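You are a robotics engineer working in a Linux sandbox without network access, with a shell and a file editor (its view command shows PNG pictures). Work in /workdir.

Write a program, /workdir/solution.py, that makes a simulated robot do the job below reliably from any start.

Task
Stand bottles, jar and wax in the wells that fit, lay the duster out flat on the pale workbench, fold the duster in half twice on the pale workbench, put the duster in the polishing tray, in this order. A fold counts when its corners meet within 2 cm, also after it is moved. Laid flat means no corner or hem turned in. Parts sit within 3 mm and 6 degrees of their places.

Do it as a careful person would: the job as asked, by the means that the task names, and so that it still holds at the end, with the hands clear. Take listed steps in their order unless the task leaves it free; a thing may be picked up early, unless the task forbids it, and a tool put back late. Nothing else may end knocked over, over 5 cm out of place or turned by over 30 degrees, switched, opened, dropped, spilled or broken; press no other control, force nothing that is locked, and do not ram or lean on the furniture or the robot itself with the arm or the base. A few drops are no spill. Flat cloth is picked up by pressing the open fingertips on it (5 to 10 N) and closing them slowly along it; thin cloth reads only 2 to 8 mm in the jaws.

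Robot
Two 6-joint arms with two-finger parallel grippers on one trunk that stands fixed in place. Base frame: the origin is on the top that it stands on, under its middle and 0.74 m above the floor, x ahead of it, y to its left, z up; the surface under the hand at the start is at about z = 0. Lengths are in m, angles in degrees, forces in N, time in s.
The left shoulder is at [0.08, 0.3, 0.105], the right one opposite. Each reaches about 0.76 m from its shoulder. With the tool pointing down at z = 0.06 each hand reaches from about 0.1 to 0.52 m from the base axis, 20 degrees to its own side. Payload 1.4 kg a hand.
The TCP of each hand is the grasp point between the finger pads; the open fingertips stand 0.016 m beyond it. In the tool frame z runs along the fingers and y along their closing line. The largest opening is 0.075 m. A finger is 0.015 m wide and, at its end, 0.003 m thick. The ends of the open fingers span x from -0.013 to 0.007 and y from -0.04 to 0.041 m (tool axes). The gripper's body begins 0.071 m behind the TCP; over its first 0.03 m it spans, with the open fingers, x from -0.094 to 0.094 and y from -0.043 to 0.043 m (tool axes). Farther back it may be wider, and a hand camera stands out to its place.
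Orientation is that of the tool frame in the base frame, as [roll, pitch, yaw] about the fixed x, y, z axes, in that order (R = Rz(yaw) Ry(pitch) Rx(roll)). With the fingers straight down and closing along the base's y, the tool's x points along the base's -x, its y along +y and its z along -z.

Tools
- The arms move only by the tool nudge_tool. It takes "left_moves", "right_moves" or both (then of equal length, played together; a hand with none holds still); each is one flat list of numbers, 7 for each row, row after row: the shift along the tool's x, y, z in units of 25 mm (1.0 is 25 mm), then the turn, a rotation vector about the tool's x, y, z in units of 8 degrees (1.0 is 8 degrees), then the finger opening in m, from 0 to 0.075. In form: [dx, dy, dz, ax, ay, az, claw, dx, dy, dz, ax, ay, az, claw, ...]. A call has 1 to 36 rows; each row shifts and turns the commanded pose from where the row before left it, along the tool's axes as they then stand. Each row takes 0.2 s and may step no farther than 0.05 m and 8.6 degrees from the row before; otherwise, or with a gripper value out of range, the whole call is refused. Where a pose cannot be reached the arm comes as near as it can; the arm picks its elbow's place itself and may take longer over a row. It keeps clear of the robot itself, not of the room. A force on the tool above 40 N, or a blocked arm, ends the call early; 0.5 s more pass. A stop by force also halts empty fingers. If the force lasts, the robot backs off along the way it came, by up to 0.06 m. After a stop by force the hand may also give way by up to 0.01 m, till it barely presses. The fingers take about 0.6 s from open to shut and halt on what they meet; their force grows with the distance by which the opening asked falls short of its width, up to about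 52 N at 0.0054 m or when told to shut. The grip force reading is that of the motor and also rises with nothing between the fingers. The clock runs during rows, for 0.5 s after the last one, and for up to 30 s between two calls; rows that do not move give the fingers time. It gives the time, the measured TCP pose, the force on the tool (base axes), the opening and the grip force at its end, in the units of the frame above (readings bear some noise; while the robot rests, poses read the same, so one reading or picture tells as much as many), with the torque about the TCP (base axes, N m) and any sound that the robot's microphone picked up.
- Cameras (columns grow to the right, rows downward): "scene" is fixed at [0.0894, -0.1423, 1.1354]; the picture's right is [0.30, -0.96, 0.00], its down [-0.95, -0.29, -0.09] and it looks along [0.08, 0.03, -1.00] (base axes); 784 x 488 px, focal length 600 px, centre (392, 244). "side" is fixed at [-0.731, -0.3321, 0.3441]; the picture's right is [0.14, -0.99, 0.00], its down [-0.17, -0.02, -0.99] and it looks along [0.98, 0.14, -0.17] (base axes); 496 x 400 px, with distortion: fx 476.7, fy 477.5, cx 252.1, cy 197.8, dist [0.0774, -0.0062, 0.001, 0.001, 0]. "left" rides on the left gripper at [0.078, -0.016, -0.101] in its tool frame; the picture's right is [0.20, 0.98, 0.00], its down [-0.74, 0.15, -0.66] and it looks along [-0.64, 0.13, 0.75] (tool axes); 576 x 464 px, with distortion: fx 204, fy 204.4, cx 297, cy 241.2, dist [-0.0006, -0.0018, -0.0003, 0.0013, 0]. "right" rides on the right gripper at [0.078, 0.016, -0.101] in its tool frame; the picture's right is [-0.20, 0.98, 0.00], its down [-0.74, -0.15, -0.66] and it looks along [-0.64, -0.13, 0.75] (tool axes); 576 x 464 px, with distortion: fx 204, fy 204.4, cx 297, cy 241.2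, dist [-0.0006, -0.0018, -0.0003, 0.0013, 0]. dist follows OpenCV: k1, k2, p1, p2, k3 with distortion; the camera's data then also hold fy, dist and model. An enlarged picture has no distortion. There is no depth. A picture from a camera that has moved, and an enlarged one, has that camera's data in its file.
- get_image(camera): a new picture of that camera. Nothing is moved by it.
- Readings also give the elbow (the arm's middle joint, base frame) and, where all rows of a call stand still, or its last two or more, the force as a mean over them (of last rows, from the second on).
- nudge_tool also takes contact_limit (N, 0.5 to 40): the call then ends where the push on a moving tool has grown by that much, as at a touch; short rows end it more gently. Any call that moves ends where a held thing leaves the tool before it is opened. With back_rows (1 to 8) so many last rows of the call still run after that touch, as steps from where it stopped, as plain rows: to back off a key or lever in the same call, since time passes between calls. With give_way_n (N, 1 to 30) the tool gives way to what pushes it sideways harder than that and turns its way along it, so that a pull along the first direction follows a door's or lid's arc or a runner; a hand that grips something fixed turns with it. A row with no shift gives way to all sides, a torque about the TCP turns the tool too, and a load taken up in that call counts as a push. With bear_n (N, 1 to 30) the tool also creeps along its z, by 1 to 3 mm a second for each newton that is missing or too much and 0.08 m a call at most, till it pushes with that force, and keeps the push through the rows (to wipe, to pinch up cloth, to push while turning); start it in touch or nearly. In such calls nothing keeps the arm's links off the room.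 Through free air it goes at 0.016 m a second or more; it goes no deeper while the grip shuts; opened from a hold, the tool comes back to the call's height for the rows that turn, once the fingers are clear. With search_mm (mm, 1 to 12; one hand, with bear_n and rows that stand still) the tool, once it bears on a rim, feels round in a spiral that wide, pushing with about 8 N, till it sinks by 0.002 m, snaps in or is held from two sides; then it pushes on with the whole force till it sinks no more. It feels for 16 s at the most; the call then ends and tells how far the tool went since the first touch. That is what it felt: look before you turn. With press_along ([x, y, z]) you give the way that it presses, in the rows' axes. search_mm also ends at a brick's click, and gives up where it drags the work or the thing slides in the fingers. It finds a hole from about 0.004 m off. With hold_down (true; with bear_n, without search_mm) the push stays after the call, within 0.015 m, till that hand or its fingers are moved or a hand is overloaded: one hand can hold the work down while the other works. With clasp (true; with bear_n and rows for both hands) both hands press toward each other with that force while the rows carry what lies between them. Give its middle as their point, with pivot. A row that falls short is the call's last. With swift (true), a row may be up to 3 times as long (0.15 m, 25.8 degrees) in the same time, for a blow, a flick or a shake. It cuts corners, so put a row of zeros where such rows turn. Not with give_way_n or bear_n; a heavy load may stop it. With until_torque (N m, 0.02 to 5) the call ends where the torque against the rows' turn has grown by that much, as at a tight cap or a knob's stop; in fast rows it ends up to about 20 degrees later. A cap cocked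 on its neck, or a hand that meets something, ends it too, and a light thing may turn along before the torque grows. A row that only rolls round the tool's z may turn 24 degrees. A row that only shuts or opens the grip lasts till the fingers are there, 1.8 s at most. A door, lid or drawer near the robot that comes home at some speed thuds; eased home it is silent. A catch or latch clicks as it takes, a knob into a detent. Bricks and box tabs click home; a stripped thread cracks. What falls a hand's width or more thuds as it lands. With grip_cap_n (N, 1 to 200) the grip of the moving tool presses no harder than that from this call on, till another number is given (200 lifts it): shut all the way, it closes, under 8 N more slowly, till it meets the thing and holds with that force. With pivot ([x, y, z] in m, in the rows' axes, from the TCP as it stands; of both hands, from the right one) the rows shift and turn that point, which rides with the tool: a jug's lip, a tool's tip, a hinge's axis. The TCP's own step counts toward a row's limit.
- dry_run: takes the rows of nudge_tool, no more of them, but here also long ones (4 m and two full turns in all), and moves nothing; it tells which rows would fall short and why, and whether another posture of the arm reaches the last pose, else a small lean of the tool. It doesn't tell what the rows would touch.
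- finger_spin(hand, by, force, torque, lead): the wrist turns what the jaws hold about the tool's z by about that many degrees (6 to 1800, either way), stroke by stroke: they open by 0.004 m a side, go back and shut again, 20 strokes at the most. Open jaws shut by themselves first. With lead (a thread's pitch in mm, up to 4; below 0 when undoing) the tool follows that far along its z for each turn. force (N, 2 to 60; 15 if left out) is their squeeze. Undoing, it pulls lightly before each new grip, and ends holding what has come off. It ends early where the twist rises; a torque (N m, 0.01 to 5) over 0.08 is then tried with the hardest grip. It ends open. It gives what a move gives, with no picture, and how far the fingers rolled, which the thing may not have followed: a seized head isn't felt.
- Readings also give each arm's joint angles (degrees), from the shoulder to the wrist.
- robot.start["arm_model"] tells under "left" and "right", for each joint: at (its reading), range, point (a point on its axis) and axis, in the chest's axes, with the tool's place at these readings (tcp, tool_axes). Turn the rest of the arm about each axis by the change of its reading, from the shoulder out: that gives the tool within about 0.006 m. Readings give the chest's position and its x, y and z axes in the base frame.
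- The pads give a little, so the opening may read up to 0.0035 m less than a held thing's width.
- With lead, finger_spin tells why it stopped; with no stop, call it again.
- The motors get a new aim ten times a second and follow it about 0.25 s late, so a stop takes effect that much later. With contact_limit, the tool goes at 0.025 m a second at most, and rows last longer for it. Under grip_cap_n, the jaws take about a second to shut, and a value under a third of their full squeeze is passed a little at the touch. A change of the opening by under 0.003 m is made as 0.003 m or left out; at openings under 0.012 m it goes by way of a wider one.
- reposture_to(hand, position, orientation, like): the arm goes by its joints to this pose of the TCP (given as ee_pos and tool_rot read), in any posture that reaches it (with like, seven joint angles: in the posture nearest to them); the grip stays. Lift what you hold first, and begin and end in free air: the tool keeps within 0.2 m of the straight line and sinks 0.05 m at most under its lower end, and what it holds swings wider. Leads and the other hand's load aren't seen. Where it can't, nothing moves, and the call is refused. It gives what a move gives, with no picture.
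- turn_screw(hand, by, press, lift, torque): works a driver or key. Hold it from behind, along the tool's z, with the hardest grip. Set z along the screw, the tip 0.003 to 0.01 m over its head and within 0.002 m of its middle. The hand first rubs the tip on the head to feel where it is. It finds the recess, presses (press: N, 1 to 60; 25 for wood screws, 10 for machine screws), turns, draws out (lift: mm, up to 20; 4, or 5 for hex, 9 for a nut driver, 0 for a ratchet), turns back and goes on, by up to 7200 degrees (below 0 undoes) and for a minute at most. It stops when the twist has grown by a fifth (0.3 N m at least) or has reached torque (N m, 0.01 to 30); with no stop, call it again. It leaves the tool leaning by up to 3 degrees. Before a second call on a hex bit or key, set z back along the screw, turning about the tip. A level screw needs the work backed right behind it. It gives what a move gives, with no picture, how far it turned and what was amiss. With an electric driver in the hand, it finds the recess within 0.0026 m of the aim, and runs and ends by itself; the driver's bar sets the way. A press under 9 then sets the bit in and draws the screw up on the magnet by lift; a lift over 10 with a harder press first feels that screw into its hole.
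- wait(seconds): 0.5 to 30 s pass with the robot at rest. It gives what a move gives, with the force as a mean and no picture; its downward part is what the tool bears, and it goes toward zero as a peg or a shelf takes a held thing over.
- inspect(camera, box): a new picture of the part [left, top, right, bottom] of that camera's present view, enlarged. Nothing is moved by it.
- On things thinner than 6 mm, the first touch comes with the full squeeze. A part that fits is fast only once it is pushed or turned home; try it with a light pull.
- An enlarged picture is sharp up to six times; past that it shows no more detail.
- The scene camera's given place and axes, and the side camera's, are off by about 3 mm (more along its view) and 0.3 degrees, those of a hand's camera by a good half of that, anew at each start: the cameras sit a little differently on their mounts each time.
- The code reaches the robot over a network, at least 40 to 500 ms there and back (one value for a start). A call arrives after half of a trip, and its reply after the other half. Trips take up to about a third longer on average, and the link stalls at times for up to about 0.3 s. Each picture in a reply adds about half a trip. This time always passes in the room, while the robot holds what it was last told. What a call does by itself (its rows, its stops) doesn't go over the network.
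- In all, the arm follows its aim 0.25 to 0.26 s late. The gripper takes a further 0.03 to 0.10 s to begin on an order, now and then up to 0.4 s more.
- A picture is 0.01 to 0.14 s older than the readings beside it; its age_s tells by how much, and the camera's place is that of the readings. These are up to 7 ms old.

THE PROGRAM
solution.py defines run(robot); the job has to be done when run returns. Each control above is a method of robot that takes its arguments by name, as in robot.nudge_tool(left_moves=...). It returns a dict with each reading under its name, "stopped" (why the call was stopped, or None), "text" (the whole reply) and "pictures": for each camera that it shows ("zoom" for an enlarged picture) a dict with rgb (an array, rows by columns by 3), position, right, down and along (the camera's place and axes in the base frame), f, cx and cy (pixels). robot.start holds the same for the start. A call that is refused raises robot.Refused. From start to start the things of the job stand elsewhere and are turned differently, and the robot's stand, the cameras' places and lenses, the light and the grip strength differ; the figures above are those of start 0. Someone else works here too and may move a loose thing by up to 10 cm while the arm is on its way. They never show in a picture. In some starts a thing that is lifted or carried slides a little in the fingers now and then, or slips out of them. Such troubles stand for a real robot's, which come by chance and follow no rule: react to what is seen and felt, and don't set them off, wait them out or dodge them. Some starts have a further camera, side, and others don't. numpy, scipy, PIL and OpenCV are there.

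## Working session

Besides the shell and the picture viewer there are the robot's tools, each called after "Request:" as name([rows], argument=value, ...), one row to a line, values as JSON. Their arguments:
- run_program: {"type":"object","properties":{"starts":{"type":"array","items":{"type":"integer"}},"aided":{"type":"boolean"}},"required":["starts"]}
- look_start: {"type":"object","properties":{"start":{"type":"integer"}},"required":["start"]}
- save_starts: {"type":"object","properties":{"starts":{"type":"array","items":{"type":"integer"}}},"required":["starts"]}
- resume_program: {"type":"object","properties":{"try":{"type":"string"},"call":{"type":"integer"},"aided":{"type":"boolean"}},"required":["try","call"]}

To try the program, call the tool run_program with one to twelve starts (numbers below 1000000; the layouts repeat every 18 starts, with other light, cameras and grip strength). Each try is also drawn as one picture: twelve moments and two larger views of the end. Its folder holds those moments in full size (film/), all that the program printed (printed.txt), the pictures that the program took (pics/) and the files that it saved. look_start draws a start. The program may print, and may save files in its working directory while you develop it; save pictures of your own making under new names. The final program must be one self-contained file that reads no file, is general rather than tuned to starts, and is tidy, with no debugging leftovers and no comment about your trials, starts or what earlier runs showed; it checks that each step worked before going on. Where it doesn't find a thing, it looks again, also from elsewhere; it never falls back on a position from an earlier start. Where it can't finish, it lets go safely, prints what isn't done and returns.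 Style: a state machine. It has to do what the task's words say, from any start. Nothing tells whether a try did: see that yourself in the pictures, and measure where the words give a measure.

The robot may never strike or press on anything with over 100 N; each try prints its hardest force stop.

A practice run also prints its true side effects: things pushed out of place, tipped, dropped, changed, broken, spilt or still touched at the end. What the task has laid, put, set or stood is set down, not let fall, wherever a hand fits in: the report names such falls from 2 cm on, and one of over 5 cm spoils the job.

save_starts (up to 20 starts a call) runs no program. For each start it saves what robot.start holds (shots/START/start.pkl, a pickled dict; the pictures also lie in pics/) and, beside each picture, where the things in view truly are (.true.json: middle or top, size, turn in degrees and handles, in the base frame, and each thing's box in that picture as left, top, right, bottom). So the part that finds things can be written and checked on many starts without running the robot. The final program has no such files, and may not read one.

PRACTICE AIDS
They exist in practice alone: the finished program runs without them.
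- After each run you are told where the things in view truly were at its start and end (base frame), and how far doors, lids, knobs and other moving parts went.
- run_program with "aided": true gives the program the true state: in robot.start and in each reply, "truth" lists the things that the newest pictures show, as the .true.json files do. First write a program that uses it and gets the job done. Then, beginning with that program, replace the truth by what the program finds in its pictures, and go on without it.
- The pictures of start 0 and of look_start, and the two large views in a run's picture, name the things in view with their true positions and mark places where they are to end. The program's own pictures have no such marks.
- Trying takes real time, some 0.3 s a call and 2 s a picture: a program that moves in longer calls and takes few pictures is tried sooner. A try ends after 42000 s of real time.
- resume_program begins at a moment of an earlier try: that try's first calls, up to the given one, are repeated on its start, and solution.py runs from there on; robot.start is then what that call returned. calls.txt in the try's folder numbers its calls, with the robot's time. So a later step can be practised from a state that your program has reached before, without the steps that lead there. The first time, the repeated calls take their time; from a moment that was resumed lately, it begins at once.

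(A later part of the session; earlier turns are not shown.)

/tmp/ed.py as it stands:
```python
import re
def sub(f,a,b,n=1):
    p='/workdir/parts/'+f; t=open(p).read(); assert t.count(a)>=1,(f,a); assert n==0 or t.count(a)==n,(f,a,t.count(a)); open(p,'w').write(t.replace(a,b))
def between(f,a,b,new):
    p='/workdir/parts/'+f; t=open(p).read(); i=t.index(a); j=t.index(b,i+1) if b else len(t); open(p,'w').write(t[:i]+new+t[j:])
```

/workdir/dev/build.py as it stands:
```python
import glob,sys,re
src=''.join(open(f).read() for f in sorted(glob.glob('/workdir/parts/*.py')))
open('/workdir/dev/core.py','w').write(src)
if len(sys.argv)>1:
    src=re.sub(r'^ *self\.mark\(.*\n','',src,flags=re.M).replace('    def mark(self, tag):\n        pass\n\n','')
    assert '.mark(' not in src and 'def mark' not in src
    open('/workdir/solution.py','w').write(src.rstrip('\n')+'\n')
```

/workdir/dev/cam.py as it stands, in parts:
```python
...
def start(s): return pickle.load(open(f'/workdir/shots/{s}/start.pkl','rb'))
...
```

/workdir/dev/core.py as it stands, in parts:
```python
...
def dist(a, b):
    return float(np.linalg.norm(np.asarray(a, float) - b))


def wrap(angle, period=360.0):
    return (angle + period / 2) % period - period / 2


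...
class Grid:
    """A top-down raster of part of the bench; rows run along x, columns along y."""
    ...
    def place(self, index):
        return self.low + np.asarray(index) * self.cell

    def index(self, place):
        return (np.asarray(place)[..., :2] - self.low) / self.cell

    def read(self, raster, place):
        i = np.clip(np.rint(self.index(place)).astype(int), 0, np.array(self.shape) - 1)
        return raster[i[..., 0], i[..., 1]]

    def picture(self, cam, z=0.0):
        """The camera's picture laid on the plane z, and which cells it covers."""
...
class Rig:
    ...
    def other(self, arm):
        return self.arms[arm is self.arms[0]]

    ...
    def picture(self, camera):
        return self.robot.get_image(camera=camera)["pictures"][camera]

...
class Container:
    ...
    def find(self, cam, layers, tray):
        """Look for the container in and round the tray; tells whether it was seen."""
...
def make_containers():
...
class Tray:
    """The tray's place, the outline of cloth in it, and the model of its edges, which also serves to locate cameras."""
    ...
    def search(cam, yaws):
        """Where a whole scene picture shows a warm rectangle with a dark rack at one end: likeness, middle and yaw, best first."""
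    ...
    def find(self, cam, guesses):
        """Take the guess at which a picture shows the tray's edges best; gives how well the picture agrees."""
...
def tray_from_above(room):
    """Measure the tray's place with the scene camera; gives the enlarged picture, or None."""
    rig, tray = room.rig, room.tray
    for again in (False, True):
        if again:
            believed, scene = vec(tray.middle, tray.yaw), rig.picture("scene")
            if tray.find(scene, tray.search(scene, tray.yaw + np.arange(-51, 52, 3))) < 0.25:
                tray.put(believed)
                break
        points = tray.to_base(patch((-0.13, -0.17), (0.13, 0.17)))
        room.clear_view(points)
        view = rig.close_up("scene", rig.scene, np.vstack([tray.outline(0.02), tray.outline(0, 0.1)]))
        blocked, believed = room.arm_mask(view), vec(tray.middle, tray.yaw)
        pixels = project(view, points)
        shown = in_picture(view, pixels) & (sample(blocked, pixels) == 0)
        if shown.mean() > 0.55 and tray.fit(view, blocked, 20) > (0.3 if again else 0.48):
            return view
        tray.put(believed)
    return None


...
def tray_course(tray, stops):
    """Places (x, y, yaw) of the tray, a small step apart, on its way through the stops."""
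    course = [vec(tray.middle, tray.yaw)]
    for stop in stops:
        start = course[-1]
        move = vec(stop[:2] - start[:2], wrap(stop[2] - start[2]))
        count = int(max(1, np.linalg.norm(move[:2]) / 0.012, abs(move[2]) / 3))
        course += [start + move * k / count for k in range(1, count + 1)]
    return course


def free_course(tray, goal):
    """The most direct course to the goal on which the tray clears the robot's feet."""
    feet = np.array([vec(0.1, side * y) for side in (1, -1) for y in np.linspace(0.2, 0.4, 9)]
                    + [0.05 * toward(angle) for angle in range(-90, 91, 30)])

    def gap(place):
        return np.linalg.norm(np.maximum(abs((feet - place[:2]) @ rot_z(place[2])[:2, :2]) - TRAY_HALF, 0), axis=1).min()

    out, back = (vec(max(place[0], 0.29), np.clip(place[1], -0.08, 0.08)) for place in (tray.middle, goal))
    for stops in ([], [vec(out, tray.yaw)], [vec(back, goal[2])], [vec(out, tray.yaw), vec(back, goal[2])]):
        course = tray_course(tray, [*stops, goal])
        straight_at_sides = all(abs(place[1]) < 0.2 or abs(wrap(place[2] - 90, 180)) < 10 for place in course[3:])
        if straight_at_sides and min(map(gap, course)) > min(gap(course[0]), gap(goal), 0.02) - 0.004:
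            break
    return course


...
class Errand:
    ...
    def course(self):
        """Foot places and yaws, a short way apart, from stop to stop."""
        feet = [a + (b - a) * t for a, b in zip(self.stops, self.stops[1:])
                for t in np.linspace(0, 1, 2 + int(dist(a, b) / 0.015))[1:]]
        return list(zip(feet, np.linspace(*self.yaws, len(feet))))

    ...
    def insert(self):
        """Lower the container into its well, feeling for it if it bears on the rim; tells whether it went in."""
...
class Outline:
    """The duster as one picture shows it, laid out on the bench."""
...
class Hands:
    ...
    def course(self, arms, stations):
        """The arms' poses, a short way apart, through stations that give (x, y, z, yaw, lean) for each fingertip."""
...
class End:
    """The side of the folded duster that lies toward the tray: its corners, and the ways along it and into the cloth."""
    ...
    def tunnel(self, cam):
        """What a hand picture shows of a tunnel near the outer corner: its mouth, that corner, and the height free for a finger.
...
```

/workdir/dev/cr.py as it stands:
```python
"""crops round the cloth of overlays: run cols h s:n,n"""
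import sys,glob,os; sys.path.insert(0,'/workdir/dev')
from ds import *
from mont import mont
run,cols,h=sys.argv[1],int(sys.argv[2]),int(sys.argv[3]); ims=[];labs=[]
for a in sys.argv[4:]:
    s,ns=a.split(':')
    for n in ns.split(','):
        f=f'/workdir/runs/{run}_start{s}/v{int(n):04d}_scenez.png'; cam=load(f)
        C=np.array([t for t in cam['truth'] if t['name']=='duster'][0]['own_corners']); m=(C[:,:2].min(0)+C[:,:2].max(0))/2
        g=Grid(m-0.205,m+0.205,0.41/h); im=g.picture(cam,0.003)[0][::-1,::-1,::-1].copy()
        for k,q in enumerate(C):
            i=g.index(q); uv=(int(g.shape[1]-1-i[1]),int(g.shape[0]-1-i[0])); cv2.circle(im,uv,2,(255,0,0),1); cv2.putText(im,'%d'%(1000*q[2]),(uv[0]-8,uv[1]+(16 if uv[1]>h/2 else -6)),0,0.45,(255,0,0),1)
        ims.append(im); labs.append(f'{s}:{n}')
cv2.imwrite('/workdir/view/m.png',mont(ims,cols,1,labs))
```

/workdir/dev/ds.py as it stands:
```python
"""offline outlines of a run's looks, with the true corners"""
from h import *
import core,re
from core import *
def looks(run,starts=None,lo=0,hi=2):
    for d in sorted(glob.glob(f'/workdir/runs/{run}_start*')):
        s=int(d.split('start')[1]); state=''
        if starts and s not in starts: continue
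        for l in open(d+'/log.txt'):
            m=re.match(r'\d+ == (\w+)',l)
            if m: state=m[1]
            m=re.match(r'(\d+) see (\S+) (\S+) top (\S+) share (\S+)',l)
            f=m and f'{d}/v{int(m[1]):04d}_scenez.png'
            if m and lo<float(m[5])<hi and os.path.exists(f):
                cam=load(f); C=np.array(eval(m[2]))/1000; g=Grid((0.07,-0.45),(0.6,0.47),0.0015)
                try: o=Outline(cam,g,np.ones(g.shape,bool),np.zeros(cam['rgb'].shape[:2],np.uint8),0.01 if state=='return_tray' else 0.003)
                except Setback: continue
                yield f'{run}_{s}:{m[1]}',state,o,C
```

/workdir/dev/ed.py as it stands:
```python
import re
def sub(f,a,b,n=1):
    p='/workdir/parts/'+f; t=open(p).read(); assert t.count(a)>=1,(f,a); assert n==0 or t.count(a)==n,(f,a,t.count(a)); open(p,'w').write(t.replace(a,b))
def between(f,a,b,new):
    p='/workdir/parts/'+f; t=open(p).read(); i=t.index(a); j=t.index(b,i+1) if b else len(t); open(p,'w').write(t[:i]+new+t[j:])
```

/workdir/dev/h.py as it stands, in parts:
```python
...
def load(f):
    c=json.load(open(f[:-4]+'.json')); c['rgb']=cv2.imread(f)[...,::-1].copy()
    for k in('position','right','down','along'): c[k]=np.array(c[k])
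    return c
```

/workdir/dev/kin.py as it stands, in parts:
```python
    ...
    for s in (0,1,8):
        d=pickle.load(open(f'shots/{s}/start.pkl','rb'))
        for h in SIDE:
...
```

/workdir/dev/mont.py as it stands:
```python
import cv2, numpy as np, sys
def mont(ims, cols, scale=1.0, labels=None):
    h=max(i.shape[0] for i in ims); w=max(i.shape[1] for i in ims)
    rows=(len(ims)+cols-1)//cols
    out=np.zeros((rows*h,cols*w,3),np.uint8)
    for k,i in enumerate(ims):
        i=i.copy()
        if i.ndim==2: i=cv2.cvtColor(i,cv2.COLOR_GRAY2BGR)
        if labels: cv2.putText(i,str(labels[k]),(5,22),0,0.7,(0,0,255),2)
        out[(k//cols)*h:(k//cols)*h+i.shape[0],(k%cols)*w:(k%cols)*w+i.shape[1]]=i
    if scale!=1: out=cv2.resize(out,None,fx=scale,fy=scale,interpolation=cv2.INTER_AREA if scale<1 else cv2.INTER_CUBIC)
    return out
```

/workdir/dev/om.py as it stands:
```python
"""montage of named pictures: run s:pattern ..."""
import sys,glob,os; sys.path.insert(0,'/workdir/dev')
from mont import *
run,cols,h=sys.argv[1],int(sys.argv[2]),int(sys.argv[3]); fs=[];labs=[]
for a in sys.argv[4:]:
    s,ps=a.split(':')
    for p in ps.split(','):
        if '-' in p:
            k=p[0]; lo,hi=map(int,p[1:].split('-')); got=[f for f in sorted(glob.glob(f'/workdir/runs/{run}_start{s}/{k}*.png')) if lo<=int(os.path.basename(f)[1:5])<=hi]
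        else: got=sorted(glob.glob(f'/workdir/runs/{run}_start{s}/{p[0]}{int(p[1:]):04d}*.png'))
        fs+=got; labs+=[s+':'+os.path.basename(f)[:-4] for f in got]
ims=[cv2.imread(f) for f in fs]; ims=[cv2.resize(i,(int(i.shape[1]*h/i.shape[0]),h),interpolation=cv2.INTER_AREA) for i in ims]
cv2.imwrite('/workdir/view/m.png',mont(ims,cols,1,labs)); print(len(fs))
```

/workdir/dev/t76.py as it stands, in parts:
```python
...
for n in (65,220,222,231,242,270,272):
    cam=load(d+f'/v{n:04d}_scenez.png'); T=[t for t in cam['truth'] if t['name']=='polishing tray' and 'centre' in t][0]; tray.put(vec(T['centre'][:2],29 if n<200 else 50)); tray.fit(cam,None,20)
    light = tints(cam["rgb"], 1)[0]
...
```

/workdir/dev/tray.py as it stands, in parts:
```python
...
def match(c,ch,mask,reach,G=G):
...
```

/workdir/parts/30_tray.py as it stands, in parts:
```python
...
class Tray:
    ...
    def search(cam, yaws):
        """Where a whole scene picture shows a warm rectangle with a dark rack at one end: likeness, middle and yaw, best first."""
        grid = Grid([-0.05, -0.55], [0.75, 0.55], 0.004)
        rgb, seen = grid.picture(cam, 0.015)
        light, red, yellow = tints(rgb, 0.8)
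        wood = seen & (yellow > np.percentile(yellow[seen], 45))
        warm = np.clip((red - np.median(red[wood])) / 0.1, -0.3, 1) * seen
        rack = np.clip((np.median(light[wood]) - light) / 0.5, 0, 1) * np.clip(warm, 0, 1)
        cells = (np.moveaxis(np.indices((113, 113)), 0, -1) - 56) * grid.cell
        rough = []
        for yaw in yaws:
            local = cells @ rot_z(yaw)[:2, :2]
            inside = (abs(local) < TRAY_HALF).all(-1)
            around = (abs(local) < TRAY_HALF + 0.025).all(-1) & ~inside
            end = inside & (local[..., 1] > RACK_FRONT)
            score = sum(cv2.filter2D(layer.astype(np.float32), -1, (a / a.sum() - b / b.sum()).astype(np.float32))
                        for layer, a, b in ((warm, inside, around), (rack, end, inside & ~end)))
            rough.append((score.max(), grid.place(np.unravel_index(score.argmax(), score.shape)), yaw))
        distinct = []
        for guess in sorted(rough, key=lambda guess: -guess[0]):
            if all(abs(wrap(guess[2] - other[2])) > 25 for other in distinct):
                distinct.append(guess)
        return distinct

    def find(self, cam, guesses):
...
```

```bash
cd /workdir && cp -r parts parts_old25 && python3 dev/om.py 152 2 400 81:v221,v232 && cat dev/h.py dev/w.py | head -220
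```

```text
2
"""dev harness: counting wrapper, checkpoints, picture dumps"""
import sys,pickle,json,glob,os,time; sys.path.insert(0,'/workdir/dev')
import numpy as np, cv2
np.set_printoptions(precision=3,suppress=True,linewidth=170)
class Rec:
    def __init__(s,robot,n=0,save=True):
        s.r=robot; s.n=n; s.start=robot.start; s.Refused=robot.Refused; s.truth={}; s.save=save; s.clock=0; s.readings=None; s.note(robot.start)
    def note(s,rep):
        for t in rep.get('truth') or []:
            if t['name'] not in s.truth or ('centre' in t)==('centre' in s.truth[t['name']]): s.truth[t['name']]=t
        s.clock=rep.get('clock',getattr(s,'clock',0))
    def __getattr__(s,name):
        if name.startswith('__'): raise AttributeError(name)
        def call(**k):
            rep=getattr(s.r,name)(**k); s.n+=1; s.note(rep); s.last=rep
            if s.save and name in('get_image','inspect'):
                c=list(rep['pictures'].values())[0]; f=f"v{s.n:04d}_{k['camera']}{'z' if name=='inspect' else ''}"
                cv2.imwrite(f+'.png',c['rgb'][...,::-1])
                json.dump({**{a:(b.tolist() if hasattr(b,'tolist') else b) for a,b in c.items() if a!='rgb'},'truth':rep.get('truth'),'r':getattr(s,'readings',None)},open(f+'.json','w'))
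            if name in('nudge_tool','wait'):
                odd=[l for l in rep['text'].split('\n') if l.strip() and not l.startswith(('clock','left_','right_','chest','left joints','right joints','stops so far'))]
                if odd: print(f'   !{s.n}',' | '.join(odd)[:330])
            if name in('nudge_tool','wait'): s.readings={a:b for a,b in rep.items() if a.startswith(('left','right'))}
            return rep
        return call
def checkpoint(rig,obj,tag=''):
    rec=rig.robot; rig.robot=None
    pickle.dump((rig,obj,rec.n,rec.truth),open(f'ck{rec.n:04d}.pkl','wb')); rig.robot=rec; print('CK',rec.n,tag,'t=%.0f'%rec.clock)
def restore(robot,run,n):
    rig,obj,n,tr=pickle.load(open(f'/workdir/runs/{run}/ck{n:04d}.pkl','rb')); rig.robot=Rec(robot,n); rig.robot.truth=tr; return rig,obj
def load(f):
    c=json.load(open(f[:-4]+'.json')); c['rgb']=cv2.imread(f)[...,::-1].copy()
    for k in('position','right','down','along'): c[k]=np.array(c[k])
    return c
"""dev wrapper round the real program: logs, overlays, checkpoints"""
from h import *
import core
from core import *
import traceback
class G: redo=0; rec=None; job=None; t0=time.time(); stop=None; minutes=1e9
def log(*a):
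    with open('log.txt','a') as f: print(G.rec.n if G.rec else '',*a,file=f)
def mm(a): return str(np.rint(1000*np.asarray(a,float)).astype(int).tolist()).replace(' ','')
def corners():
    d=G.rec.truth.get('duster',{}); return np.array(d.get('own_corners',np.zeros((4,3))))
def gaps():
    C=corners(); return [int(1000*dist(C[i],C[j])) for i,j in itertools.combinations(range(4),2)]
class QuietRec(Rec):
    def __getattr__(s,name):
        if name.startswith('__'): raise AttributeError(name)
        def call(**k):
            rep=getattr(s.r,name)(**k); s.n+=1; s.note(rep); s.last=rep
            if s.save and name in('get_image','inspect'):
                c=list(rep['pictures'].values())[0]; f=f"v{s.n:04d}_{k['camera']}{'z' if name=='inspect' else ''}"
                cv2.imwrite(f+'.png',c['rgb'][...,::-1])
                json.dump({**{a:(b.tolist() if hasattr(b,'tolist') else b) for a,b in c.items() if a!='rgb'},'truth':rep.get('truth'),'r':s.readings},open(f+'.json','w'))
            if name in('nudge_tool','wait'):
                odd=[l for l in rep['text'].split('\n') if l.strip() and not l.startswith(('clock','left_','right_','chest','left joints','right joints','stops so far'))]
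                odd=[l for l in odd if 'hardest press' not in l]
                if odd: log('   !',' | '.join(odd)[:260])
                s.readings={a:b for a,b in rep.items() if a.startswith(('left','right'))}
            return rep
        return call
def safe(hook,*a,**k):
    try:
        if hook: hook(*a,**k)
    except Exception as e: log('  HOOK',repr(e))
def wrap_fn(owner,name,after=None,before=None):
    f=getattr(owner,name)
    def g(*a,**k):
        safe(before,*a,**k)
        r=f(*a,**k)
        safe(after,r,*a,**k)
        return r
    g.__name__=name; setattr(owner,name,g)
def overlay(o,*a,**k):
    d=G.rec.truth.get('duster',{}); g=o.grid; im=o.rgb[::-1,::-1,::-1].copy()
    def uv(q): i=g.index(q); return (int(g.shape[1]-1-i[1]),int(g.shape[0]-1-i[0]))
    for k,q in enumerate(d.get('own_corners',[])): cv2.circle(im,uv(q),3,(255,0,0),1); cv2.putText(im,str(k),uv(q),0,0.5,(255,0,0),1)
    for t in o.tips(): cv2.line(im,uv(t.place),uv(t.place+0.02*toward(t.inward)),(0,0,255),1)
    try: s=Sheet(o); fit=f'{mm(s.lengths)} stray {1000*s.stray:.0f} {mm([g for _,g in s.points()])} whole {int(s.shown==1)}'
    except Exception as e: fit=repr(e)
    G.last=(f'o{G.rec.n:04d}.png',im,uv); cv2.imwrite(G.last[0],im)
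    log('see',mm(corners()),d.get('lies_open'),'top',d.get('top_z'),'share %.2f'%o.share,fit,gaps())
def note_take(H,P,*a,**k):
    C=corners(); log('take',*['HEM']*bool(P[0].step),[(p.arm.name[0],mm(p.spot),int(p.yaw),p.lean,'c%d:%d'%(np.linalg.norm(C[:,:2]-p.spot,axis=1).argmin(),1000*np.linalg.norm(C[:,:2]-p.spot,axis=1).min())) for p in P])
    if hasattr(G,'last'):
        f,im,uv=G.last
        for p in P:
            a,b=(uv(p.spot+k*p.width/2*toward(p.yaw+90)) for k in(1,-1)); cv2.line(im,a,b,(0,150,0) if p.arm.side>0 else (150,0,150),2)
        cv2.imwrite(f,im)
def install():
    wrap_fn(core,'see_duster',overlay)
    wrap_fn(Hands,'take',lambda r,H,P,*a,**k:log('  widths',[p.arm.reading('width') for p in P]),note_take)
    wrap_fn(Spreader,'lay_outward',before=lambda s,p:log('  outward span %.3f turn %d'%(p.span,p.turn)))
    wrap_fn(Spreader,'lay_inward',before=lambda s,p,*g:log('  inward',*g,'span %.3f turn %d'%(p.span,p.turn)))
    wrap_fn(Errand,'run',before=lambda e:log('errand',e.thing.name,e.arm.name,e.lean,np.round(e.yaws),len(e.stops)))
    wrap_fn(Errand,'insert',lambda r,e:log('  insert',r,mm(e.arm.pose()[0]-e.pose(e.room.tray.well(e.thing),0)[0]),e.arm.reading('width')))
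    wrap_fn(Container,'fit_top',lambda r,t,cam,l,top:log('  top',mm(r[0]-top[:2]),'%.2f'%r[1]) if cam['position'][2]<0.5 else 0)
    wrap_fn(core,'find_containers',lambda r,room:log('wells',[mm((t.foot-room.tray.well(t))[:2]) for t in room.tray.containers],mm(room.tray.middle),'%.0f'%room.tray.yaw))
    wrap_fn(core,'slide_tray',lambda r,room,g,*a:log('slid',mm(room.tray.middle),'%.0f'%room.tray.yaw,'front %.3f'%room.front))
    def peek(tag):
        def f(r,F,*a,**k):
            rig=F.rig; at=np.mean([a.tip() for a in rig.arms if a.tip()[2]<0.25 and (a.holding or a is F.far)] or [F.far.tip()],0)
            pts=np.array([vec(at[:2]+[a*.13,b*.13],z) for a in(-1,1) for b in(-1,1) for z in(0,at[2]+0.03)])
            if 'side' in G.rec.start['pictures']: rig.close_up('side',G.rec.start['pictures']['side'],pts)
            else: rig.close_up('scene',rig.scene,pts)
            log(' ',tag,[a.reading('width') for a in rig.arms],[mm(a.tip()) for a in rig.arms],mm(corners()),gaps())
        return f
    wrap_fn(Folder,'grip_hem',peek('hem'))
    def mark(F,tag):
        if tag in('before','in','traced','shut'):
            F.far.hold(); G.rec.inspect(camera=F.far.name,box=[180,110,420,290]); C=corners(); k=np.argsort(np.linalg.norm(C-F.far.tip(),axis=1))[:2]
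            log('   ',tag,[float(a.reading('width')) for a in F.rig.arms],mm(F.far.tip()),mm(C),'tool',mm((C[k]-F.far.tip())@F.far.pose()[1]),'d',mm(dist(*C[k])),max(gaps()))
            if tag in('before','shut') and 'side' in G.rec.start['pictures']: F.rig.close_up('side',G.rec.start['pictures']['side'],np.array([vec(F.far.tip()[:2]+[a*.06,F.side*b],z) for a in(-1,1) for b in(-.03,.15) for z in(0,.06)]))
        else: peek(tag)(0,F)
    Folder.mark=lambda F,tag:safe(mark,F,tag)
    wrap_fn(End,'tunnel',lambda r,e,cam:log('  tunnel',mm(r[0]),'corner',mm(r[1]),'h',mm(r[2]),'outer',mm(e.outer),mm(corners())))
    wrap_fn(Folder,'lying_end',lambda r,F,e,*a:log('  lying',r[0] is not e,mm(r[0]),'%.1f'%r[1],'expected',mm(e),mm(corners())))
    wrap_fn(Folder,'closed_corner',lambda r,F,e:log('  closed',mm(r[0]),'expected',mm(e.inner),mm(corners())))
    wrap_fn(core,'corners_meet',lambda r,*a:log('  meet',r,max(gaps())))
    wrap_fn(Folder,'release',peek('released'),lambda F,*a:peek('laid')(0,F))
    wrap_fn(Hands,'push',before=lambda H,P,f:log('push',[(mm(p.spot),mm(p.drift[:2]),p.yaw,p.lean) for p in P]))
    wrap_fn(Spreader,'wipe',before=lambda s,p:log('wipe',p.arm.name[0],mm(p.spot),mm(p.end),int(p.yaw),p.lean))
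    wrap_fn(Hands,'undo',before=lambda H,P:log('  undo',[float(p.arm.reading('width')) for p in P]))
    wrap_fn(Hands,'clamp',before=lambda H,P,l:log('  stroked',[float(p.arm.reading('width')) for p in P],[mm(p.arm.tip()) for p in P]))
    wrap_fn(Spreader,'toss',before=lambda *a:log('toss'))
    for name in STATES:
        def make(name,f=getattr(Job,name)):
            def g(job):
                G.job=job; rec=job.rig.robot; job.rig.robot=None
                pickle.dump((job,name,rec.n,rec.truth),open(f'ck{rec.n:04d}.pkl','wb')); job.rig.robot=rec
                log('==',name,'t=%.0f wall %.0f cpu %.0f'%(rec.clock,time.time()-G.t0,time.process_time()))
                if name==G.stop or time.time()-G.t0>60*G.minutes and name in('spread_duster','park_tray','fetch_duster','stand_containers'): return 'done'
                if name=='return_tray' and time.time()-G.t0<60*G.redo:
                    log('redo'); return 'fetch_duster'
                try: return f(job)
                except Exception as e:
                    log('  XX',repr(e),'<',' < '.join(fr.name for fr in traceback.extract_tb(e.__traceback__)[::-1] if fr.name!='g')); raise
            g.__name__=name; return g
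        setattr(Job,name,make(name))
def fresh(robot,stop=None,minutes=1e9,redo=0,**limits):
    G.minutes=minutes; G.redo=redo
    for k,v in limits.items(): STATES[k]=(v,STATES[k][1])
    G.rec=QuietRec(robot); G.stop=stop; install(); core.run(G.rec); log('end')
def load_job(robot,run,n):
    job,name,n,tr=pickle.load(open(f'/workdir/runs/{run}/ck{n:04d}.pkl','rb')); G.rec=job.rig.robot=QuietRec(robot,n); G.rec.truth=tr; G.job=job
    return job,name
def go(job,state,stop=None,**limits):
    """the program's own loop from a state on"""
    G.stop=stop; entered=dict.fromkeys(STATES,0)
    while state!='done':
        entered[state]+=1
        if entered[state]>limits.get(state,STATES[state][0]): log('limit',state); break
        try: state=getattr(job,state)()
        except (Setback,G.rec.r.Refused) as t: job.let_go()
    log('end')
```

View /workdir/view/m.png

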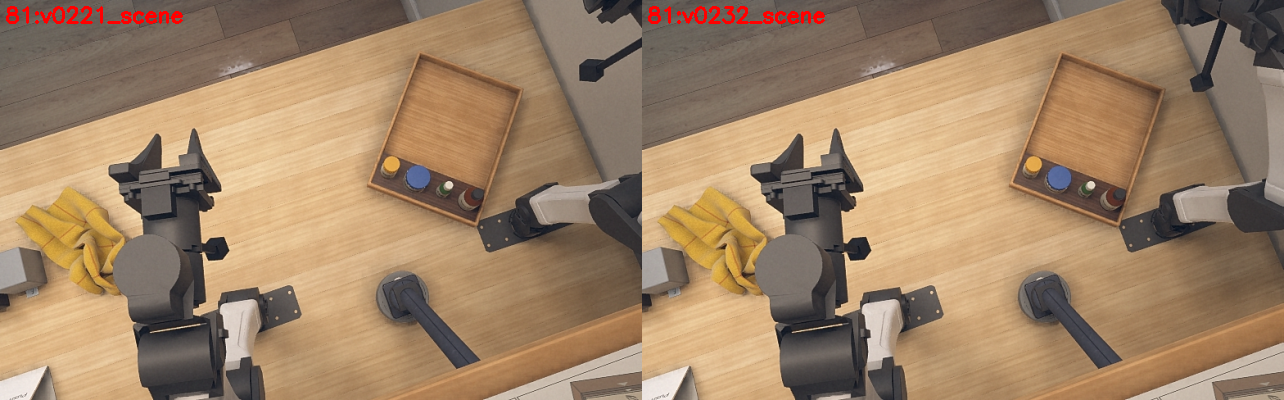

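```bash
cd /workdir/dev && cat > e62.py <<'E'
from ed import *
sub('30_tray.py','''            rough.append((score.max(), grid.place(np.unravel_index(score.argmax(), score.shape)), yaw))
        distinct = []
        for guess in sorted(rough, key=lambda guess: -guess[0]):
            if all(abs(wrap(guess[2] - other[2])) > 25 for other in distinct):
                distinct.append(guess)
        return distinct
''','''            peaks = np.argwhere((score == ndimage.maximum_filter(score, 41)) & (score > 0.3 * score.max()))
            rough += [(score[tuple(peak)], grid.place(peak), yaw) for peak in peaks]
        distinct = []
        for guess in sorted(rough, key=lambda guess: -guess[0]):
            if all(abs(wrap(guess[2] - other[2])) > 25 or dist(guess[1], other[1]) > 0.08 for other in distinct):
                distinct.append(guess)
        return distinct[:12]
''')
E
python3 e62.py && cd .. && python3 dev/build.py && dev/py dev/t76.py 2>&1 | head -14 | cut -c1-700
```

```text
42 42 right [ 0.073 -0.157  0.027] [[ 0.24 -0.   28.85]
 [ 0.29 -0.01 31.9 ]
 [ 0.29 -0.02 47.19]
 [ 0.29 -0.04 62.48]
 [ 0.29 -0.06 77.77]
 [ 0.29 -0.09 90.  ]
 [ 0.29 -0.16 90.  ]
 [ 0.28 -0.22 90.  ]
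 [ 0.28 -0.28 90.  ]]
221 [(0.89, array([ 0.334, -0.194]), np.int64(141)), (0.68, array([ 0.334, -0.218]), np.int64(114)), (0.66, array([ 0.466, -0.346]), np.int64(51)), (0.63, array([ 0.326, -0.234]), np.int64(51)), (0.52, array([ 0.266, -0.174]), np.int64(93)), (0.52, array([ 0.438, -0.07 ]), np.int64(141)), (0.51, array([ 0.386, -0.238]), np.int64(87)), (0.16, array([0.006, 0.186]), np.int64(84))]
   0.7757009345794392 [ 0.279 -0.193] 50.14384308773413
   0.8875 [ 0.279 -0.193] 50.00630926897848 0.037431519739043156
232 [(0.92, array([ 0.334, -0.194]), np.int64(141)), (0.72, array([ 0.466, -0.346]), np.int64(51)), (0.67, array([ 0.338, -0.218]), np.int64(114)), (0.62, array([ 0.326, -0.234]), np.int64(51)), (0.52, array([ 0.386, -0.238]), np.int64(87)), (0.52, array([ 0.266, -0.174]), np.int64(90)), (0.5, array([ 0.462, -0.282]), np.int64(78)), (0.16, array([0.006, 0.19 ]), np.int64(87))]
   0.7757009345794392 [ 0.279 -0.193] 50.06981492928221
```

```bash
cd /workdir/dev && cat > e63.py <<'E'
from ed import *
sub('50_slide.py','''    """The most direct course to the goal on which the tray clears the robot's feet."""''','''    """The most direct course to the goal on which the tray clears the robot's feet.

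    It ends after a wide turn, in which the tray may lag behind the hand.
    """''')
sub('50_slide.py','''            break
    return course
''','''            break
    turned = next(k for k, place in enumerate(course) if abs(wrap(goal[2] - place[2])) < 0.1)
    return course[:turned + 1] if abs(wrap(goal[2] - tray.yaw)) > 25 else course
''')
sub('50_slide.py','np.arange(-51, 52, 3)','np.arange(-75, 76, 3)')
E
python3 e63.py && cd .. && python3 dev/build.py && cat > dev/t77.py <<'E'
import sys; sys.path.insert(0,'/workdir/dev')
from h import *
from core import *
bad=0;N=0;t0=time.time()
for d in sorted(glob.glob('/workdir/shots/*'))[:36]:
    st=pickle.load(open(d+'/start.pkl','rb')); cam=st['pictures']['scene']
    for k in('position','right','down','along'): cam[k]=np.array(cam[k])
    T=json.load(open(glob.glob(d+'/pics/*scene.true.json')[0])); T=T if isinstance(T,list) else T['things']
    T=[t for t in T if t['name']=='polishing tray' and 'centre' in t][0]
    tray=Tray(make_containers()); G=tray.search(cam,range(0,360,3)); a=tray.find(cam,G); N+=1
    e=dist(tray.middle,T['centre'][:2])
    if e>0.02 or dist(G[0][1],T['centre'][:2])>0.07: bad+=1; print(d,a,e,G[0])
print(N,bad,time.time()-t0)
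E
dev/py dev/t77.py; grep -n "tunnel\|XX\|==" runs/152_start85/log.txt | awk -F: '$1>0' | cut -c1-230 | tail -42
```

```text
36 0 169.6539385318756
45:235 == fetch_duster t=361 wall 433 cpu 27
53:260 == spread_duster t=429 wall 635 cpu 28
59:283 == spread_duster t=479 wall 867 cpu 30
65:305 == spread_duster t=526 wall 1024 cpu 31
71:324 == spread_duster t=571 wall 1175 cpu 32
78:347 == spread_duster t=633 wall 1385 cpu 34
84:368 == spread_duster t=686 wall 1566 cpu 35
91:392 == spread_duster t=744 wall 1816 cpu 36
93:395 == fold_once t=750 wall 1822 cpu 37
98:410 == check_strip t=786 wall 1984 cpu 37
101:421 == fold_again t=813 wall 2072 cpu 38
103:433   tunnel [290,82] corner [333,83] h 7 outer [349,87] [[340,427,2],[334,84,7],[332,76,2],[342,430,1]]
104:436   tunnel [287,80] corner [328,80] h 5 outer [349,87] [[341,423,2],[330,82,7],[327,73,1],[343,426,1]]
105:439   tunnel [287,79] corner [323,79] h 3 outer [349,87] [[341,421,2],[325,81,7],[321,72,2],[343,424,1]]
106:441   XX Setback("the corner's two layers did not stand up") < find_tunnel < scoop < take_end < fold_strip < fold_again
107:441 == fold_again t=850 wall 2215 cpu 39
109:455   tunnel [289,70] corner [333,70] h 7 outer [351,77] [[342,414,2],[332,70,6],[331,63,1],[345,417,1]]
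110:458   tunnel [287,68] corner [328,69] h 3 outer [351,77] [[342,411,2],[327,68,6],[326,61,1],[345,415,1]]
111:461   tunnel [286,67] corner [322,68] h 3 outer [351,77] [[343,409,2],[322,67,6],[320,60,1],[345,412,1]]
112:463   XX Setback("the corner's two layers did not stand up") < find_tunnel < scoop < take_end < fold_strip < fold_again
113:463 == fold_again t=890 wall 2367 cpu 39
115:477   tunnel [290,57] corner [332,57] h 7 outer [350,62] [[343,402,2],[333,59,6],[331,51,1],[346,405,1]]
116:480   tunnel [288,55] corner [327,55] h 4 outer [350,62] [[344,398,2],[329,57,7],[326,49,1],[346,401,1]]
117:483   tunnel [287,53] corner [322,53] h 3 outer [350,62] [[344,396,2],[325,56,6],[322,48,1],[347,399,1]]
118:485   XX Setback("the corner's two layers did not stand up") < find_tunnel < scoop < take_end < fold_strip < fold_again
119:485 == fold_again t=930 wall 2485 cpu 40
122:494 == fold_again t=949 wall 2529 cpu 40
124:507   tunnel [285,73] corner [327,73] h 6 outer [345,80] [[341,416,2],[329,73,6],[325,65,1],[344,419,1]]
125:510   tunnel [284,71] corner [323,72] h 3 outer [345,80] [[342,413,2],[325,71,6],[321,63,1],[344,417,1]]
126:513   tunnel [283,69] corner [318,69] h 2 outer [345,80] [[342,410,2],[321,71,6],[317,62,1],[345,413,1]]
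127:515   XX Setback("the corner's two layers did not stand up") < find_tunnel < scoop < take_end < fold_strip < fold_again
128:515 == fold_again t=987 wall 2647 cpu 41
130:527   tunnel [284,56] corner [327,56] h 6 outer [344,65] [[344,400,2],[326,56,6],[325,48,1],[346,403,1]]
131:530   tunnel [283,55] corner [322,55] h 3 outer [344,65] [[344,398,2],[321,55,6],[320,47,1],[346,401,1]]
132:533   tunnel [282,54] corner [317,54] h 3 outer [344,65] [[344,395,2],[317,54,6],[316,47,1],[347,399,1]]
133:535   XX Setback("the corner's two layers did not stand up") < find_tunnel < scoop < take_end < fold_strip < fold_again
134:535 == fold_again t=1030 wall 2828 cpu 42
136:538 == spread_duster t=1036 wall 2834 cpu 42
142:560 == spread_duster t=1082 wall 3071 cpu 43
148:588 == spread_duster t=1142 wall 3292 cpu 45
154:614 == spread_duster t=1197 wall 3527 cpu 46
160:637 == spread_duster t=1248 wall 3702 cpu 48
```

```bash
cd /workdir && python3 dev/om.py 152 3 300 85:v433,v436,v439,v455,v507,o424; grep -h "tunnel" runs/152_start*/log.txt runs/149_start*/log.txt | awk '{print $1,$7}' | tr '\n' ';'
```

```text
5
573 14;574 11;363 12;436 9;489 9;405 8;492 10;433 7;436 5;439 3;441 did;455 7;458 3;461 3;463 did;477 7;480 4;483 3;485 did;507 6;510 3;513 2;515 did;527 6;530 3;533 3;535 did;585 14;556 10;617 6;620 9;350 11;536 6;539 8;900 6;903 8;480 9;522 0;525 8;528 10;581 9;622 10;344 7;347 13;672 13;864 1;867 5;870 9;911 16;369 10;572 10;
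```

View /workdir/view/m.png

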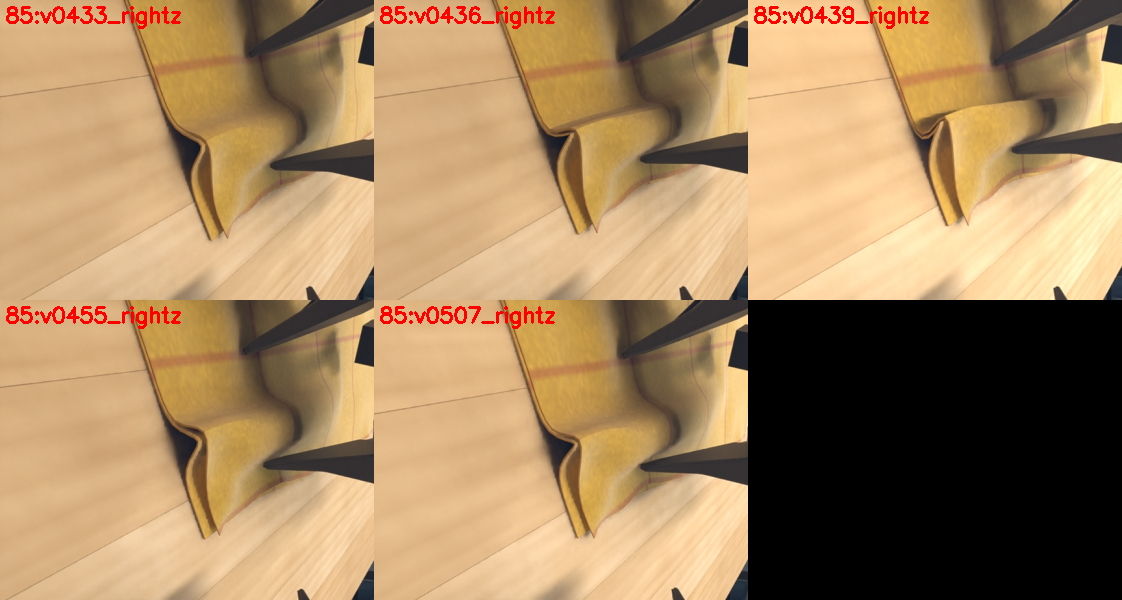

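```bash
cd /workdir && cat > dev/t78.py <<'E'
import sys,re; sys.path.insert(0,'/workdir/dev')
from h import *
import core
from core import *
src=open('/workdir/dev/core.py').read()
keep={}
old=ndimage.minimum_filter1d
def spy(a,n,**k):
    if n==21: keep['c']=a
    return old(a,n,**k)
ndimage.minimum_filter1d=spy
for d in sorted(glob.glob('/workdir/runs/149_start*')+glob.glob('/workdir/runs/152_start*')):
    see=None; out=[]
    for l in open(d+'/log.txt'):
        if re.match(r'\d+ see',l): see=int(l.split()[0])
        if re.match(r'\d+ +tunnel',l):
            n=int(l.split()[0]); cam=load(d+f'/v{see:04d}_scenez.png'); g=Grid((0.1,-0.5),(0.5,0.5),0.0015)
            o=Outline(cam,g,np.ones(g.shape,bool),np.zeros(cam['rgb'].shape[:2],np.uint8)); side=1 if o.middle[1]>0 else -1
            e=End(o,side); h=e.tunnel(load(glob.glob(d+f'/v{n:04d}_*z.png')[0]))[2]
            out.append('%d:%.0f/%.0f'%(n,1000*h,1000*keep['c'].max()))
        if 'XX' in l and 'scoop' in l: out.append('X')
    print(d[-11:],*out)
E
dev/py dev/t78.py
```

```text
149_start55
149_start56
149_start57 556:5/11
149_start58 617:6/7 620:8/10
149_start64 350:10/13
149_start65
149_start66
149_start67 536:6/7 539:9/12 900:7/8 903:9/13
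149_start68 480:7/9 522:1/1 525:6/7 528:8/12 581:7/10 622:8/11
149_start69 344:4/4 347:9/11
149_start70 672:13/16 864:1/1 867:5/6 870:9/10 911:17/25
149_start71 369:10/12 572:9/11
152_start72 573:12/15
152_start73
152_start74 574:9/10
152_start77 363:12/12
152_start78 436:8/11
152_start79 489:6/10
152_start80 405:8/11
152_start81
152_start83
152_start84 492:9/13
152_start85 433:9/15 436:5/11 439:4/8 X 455:8/14 458:4/9 461:3/7 X 477:8/14 480:5/10 483:4/8 X 507:6/13 510:3/8 513:3/7 X 527:7/13 530:3/7 533:3/7 X
152_start86 585:14/18
```

```bash
cd /workdir && dev/py dev/cr.py 152 4 300 72:535 74:341,391 78:380 79:393 84:415 85:350 86:438; python3 dev/sq.py 152 72,74,86
```

```text
## 72 <park> <fetch> 205:.14 T 222:.28 G29 248:.25 G27 272:.32 i37 295:.49 i21 318:.68 i19 341:.76 O31 361:.71 O34 383:.72 h G30 409:.96[357,341,351,346]s20z1 W 420:.97[358,346,349,349]s22z1 O28 439:.63 h G31 464:.95[336,352,347,356]s22z16 W 475:.96[336,352,347,356]s15z21 W 486:.96[336,352,347,356]s15z20 O34 509:.73 h G29 535:.96[355,353,354,335]s9z1 <fold> <check> 553:.50 <fold2> 564:.49[359,175,348,174]s7g[4,35] <press> 614:.25[178,185,173,178]s9g37 <stow> 624:.26[178,185,175,178]s9g37 <stow> 632:.26[177,185,176,177]s9g38 REJ
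## 74 <park> <fetch> 209:.09(part) T 227:.28 i22 249:.35 i17 273:.66 i29 297:.79 O34 318:.67 h G31 341:.95[342,349,355,340]s10z5 O33 364:.61 h G33 391:.94[332,350,351,349]s10z8 h O32 413:.65 h G34 439:.94[351,351,351,332]s21z6 O32 461:.56 h G31 486:.92[315,350,345,353]s14z11 O34 509:.67 h G32 534:.97[353,344,351,346]s8z8 <fold> 535:.97[344,353,346,353]s8z8 <check> 553:.50 <fold2> 564:.50[174,356,176,354]s5g[5,10] <press> 615:.25[176,177,175,174]s5g20 <stow> <stow> 634:.25[176,178,175,174]s4g20 <TRAY> 676:.24[175,174,176,171]s6g18(part) <return> 688:.24[175,174,175,172]s6g18(part) <return> 706:.25[175,177,177,177]s7g19
## 86 <park> <fetch> 212:.24 T 227:.15 T 244:.19 <fetch> T 261:.16 G28 295:.36 i24 318:.65 i27 i25 367:.70 i29 390:.88 O34 413:.73 h G32 438:.95[343,343,354,346]s8z5 h O31 459:.71 h G33 485:.94[335,352,345,347]s10z12 h O33 511:.71 h G31 535:.97[346,349,347,353]s14z11 W 545:.97[346,349,347,353]s10z10 <fold> <check> 563:.49 <fold2> 575:.50[357,173,357,176]s5g[7,18] <press> 624:.25[176,174,175,176]s3g10 <stow> 634:.25[176,175,175,176]s3g10 <stow> 643:.25[176,176,174,178]s3g9 <stow> 651:.25[178,176,176,174]s3g9 <TRAY> 688:.24[174,174,175,175]s5g8 <return> 690:.24[174,174,175,175]s6g8 <return> 704:.25[178,176,176,176]s5g8
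```

View /workdir/view/m.png

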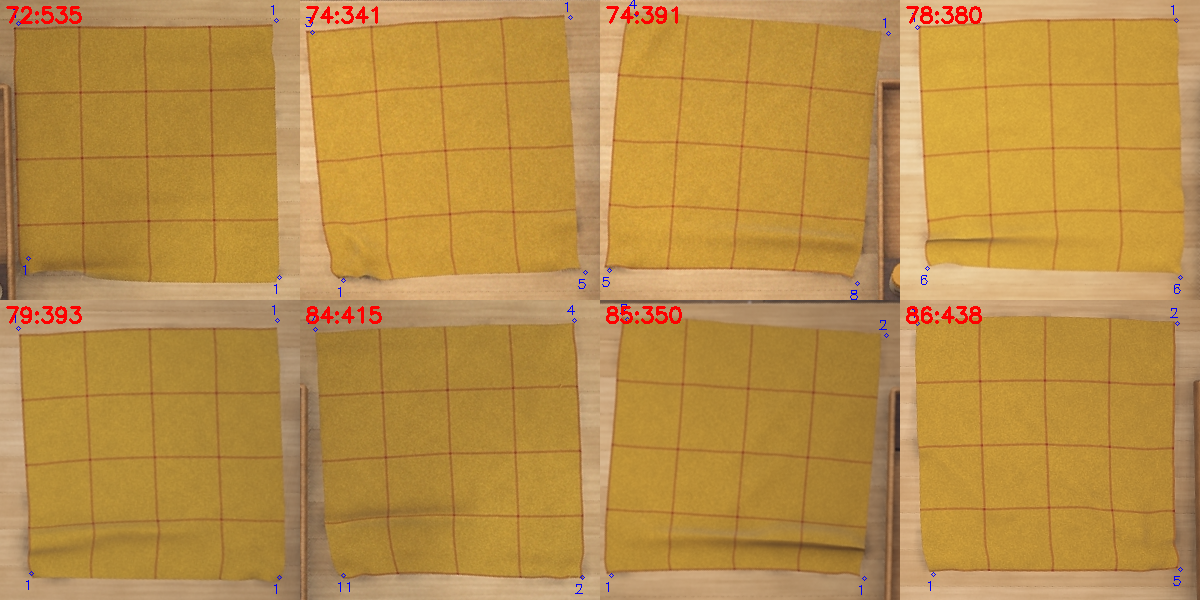

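```bash
cd /workdir && python3 dev/sq.py 152 80 | cut -c200-; ls runs/152_start80/v05*scenez.png runs/152_start74/v06[0-9]*scenez.png | tr '\n' ' '; cat > dev/cr2.py <<'E'
"""close crops round a packet: run cols h s:n,n"""
import sys,glob,os; sys.path.insert(0,'/workdir/dev')
from ds import *
from mont import mont
run,cols,h=sys.argv[1],int(sys.argv[2]),int(sys.argv[3]); ims=[];labs=[]
for a in sys.argv[4:]:
    s,ns=a.split(':')
    for n in ns.split(','):
        f=f'/workdir/runs/{run}_start{s}/v{int(n):04d}_scenez.png'; cam=load(f)
        T=[t for t in cam['truth'] if t['name']=='duster'][0]; C=np.array(T['own_corners']); m=np.array(T['centre'][:2])
        g=Grid(m-0.115,m+0.115,0.23/h); im=g.picture(cam,0.006)[0][::-1,::-1,::-1].copy()
        for k,q in enumerate(C):
            i=g.index(q); uv=(int(g.shape[1]-1-i[1]),int(g.shape[0]-1-i[0])); cv2.circle(im,uv,2,(255,0,0),1)
        print(s,n,np.rint(1000*C).astype(int).tolist())
        ims.append(im); labs.append(f'{s}:{n}')
cv2.imwrite('/workdir/view/m.png',mont(ims,cols,1,labs))
E
dev/py dev/cr2.py 152 4 330 80:503,523 74:615,706
for r in 147 148 149 152; do for d in runs/${r}_start*; do s=${d##*start}; python3 dev/sq.py $r $s | grep -o "[0-9]*:\.9[0-9]\[[0-9,]*\]s[0-9]*z[0-9]* <fold>[^<]*<check>[^<]*<fold2> [^ ]*" | sed -E 's/<fold>.*<fold2> [0-9]*:[^s]*//' | sed "s/^/$s:/"; done; done
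```

```text
<fold2> 394:.49[174,352,176,354]s4g[2,4] <press> 449:.25[176,175,173,183]s7g14 <stow> <stow> 469:.25[174,173,183,176]s7g15 <TRAY> 503:.23[181,118,182,192]s34g15 <return> 506:.23[182,116,182,193]s35g15 <return> 523:.23[169,152,182,175]s4g14
runs/152_start74/v0607_scenez.png runs/152_start74/v0615_scenez.png runs/152_start74/v0623_scenez.png runs/152_start74/v0634_scenez.png runs/152_start74/v0666_scenez.png runs/152_start74/v0668_scenez.png runs/152_start74/v0670_scenez.png runs/152_start74/v0671_scenez.png runs/152_start74/v0673_scenez.png runs/152_start74/v0678_scenez.png runs/152_start74/v0680_scenez.png runs/152_start74/v0682_scenez.png runs/152_start74/v0683_scenez.png runs/152_start74/v0685_scenez.png runs/152_start80/v0502_scenez.png runs/152_start80/v0503_scenez.png runs/152_start80/v0505_scenez.png runs/152_start80/v0506_scenez.png runs/152_start80/v0520_scenez.png runs/152_start80/v0521_scenez.png runs/152_start80/v0523_scenez.png 80 503 [[335, -215, 7], [337, -214, 8], [337, -229, 9], [326, -222, 9]]
80 523 [[399, 143, 7], [402, 143, 8], [396, 130, 9], [389, 142, 9]]
74 615 [[337, 73, 1], [335, 68, 9], [332, 77, 6], [320, 75, 13]]
74 706 [[323, 210, 7], [325, 208, 14], [315, 208, 12], [311, 200, 19]]
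44:352:.97[348,351,346,351]s9z9 s6g[5,8]
45:435:.94[340,349,343,342]s10z11 s3g[10,18]
54:518:.96[353,346,352,339]s11z11 s3g[11,39]
54:840:.96[350,348,344,353]s9z14 s8g[2,9]
55:526:.94[347,338,348,335]s11z5 s7g[3,20]
56:320:.98[354,351,355,347]s6z17 s4g[5,7]
56:530:.97[341,357,351,352]s7z7 s5g[4,5]
57:344:.97[345,352,350,354]s7z8 s5g[4,8]
57:727:.97[350,351,353,344]s7z6 s5g[2,2]
58:415:.98[354,352,347,355]s6z8 s4g[8,13]
58:726:.97[351,351,348,352]s13z17 s6g[7,19]
59:378:.97[346,353,351,346]s11z1 s5g[4,12](part)
59:730:.97[349,348,352,350]s11z4 s3g[3,5](part)
60:403:.97[345,352,345,355]s8z16 s7g[5,14]
65:537:.99[355,350,354,354]s12z5 s5g[4,15]
57:520:.97[353,351,352,347]s11z11 s5g[5,11]
58:578:.96[348,338,351,353]s7z3 s4g[4,8]
64:311:.96[338,355,349,350]s10z9 s6g[3,5]
67:495:.97[355,350,354,343]s7z16 s6g[4,18](part)
67:859:.99[352,344,357,355]s7z17 s5g[4,25](part)
68:438:.97[355,346,349,353]s13z17 s4g[9,20]
69:306:.97[347,347,354,352]s6z5 s6g[5,9]
70:637:.97[335,353,358,355]s7z9 s5g[6,8](part)
70:825:.97[345,342,357,353]s7z9 s4g[3,8](part)
71:330:.97[350,348,353,346]s6z8 s4g[4,8]
71:532:.96[350,345,349,348]s8z4 s6g[7,13]
72:535:.96[355,353,354,335]s9z1 s7g[4,35]
74:534:.97[353,344,351,346]s8z8 s5g[5,10]
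77:327:.97[345,350,350,353]s6z6 s5g[2,3]
78:399:.96[348,346,354,341]s7z8 s5g[2,3]
79:450:.98[351,347,351,353]s9z15 s5g[16,18]
80:367:.97[354,350,350,347]s10z1 s4g[2,4]
84:458:.96[340,350,344,356]s7z4 s6g[4,7]
85:395:.99[354,348,355,356]s6z6 s5g[3,9]
86:545:.97[346,349,347,353]s10z10 s5g[7,18]
```

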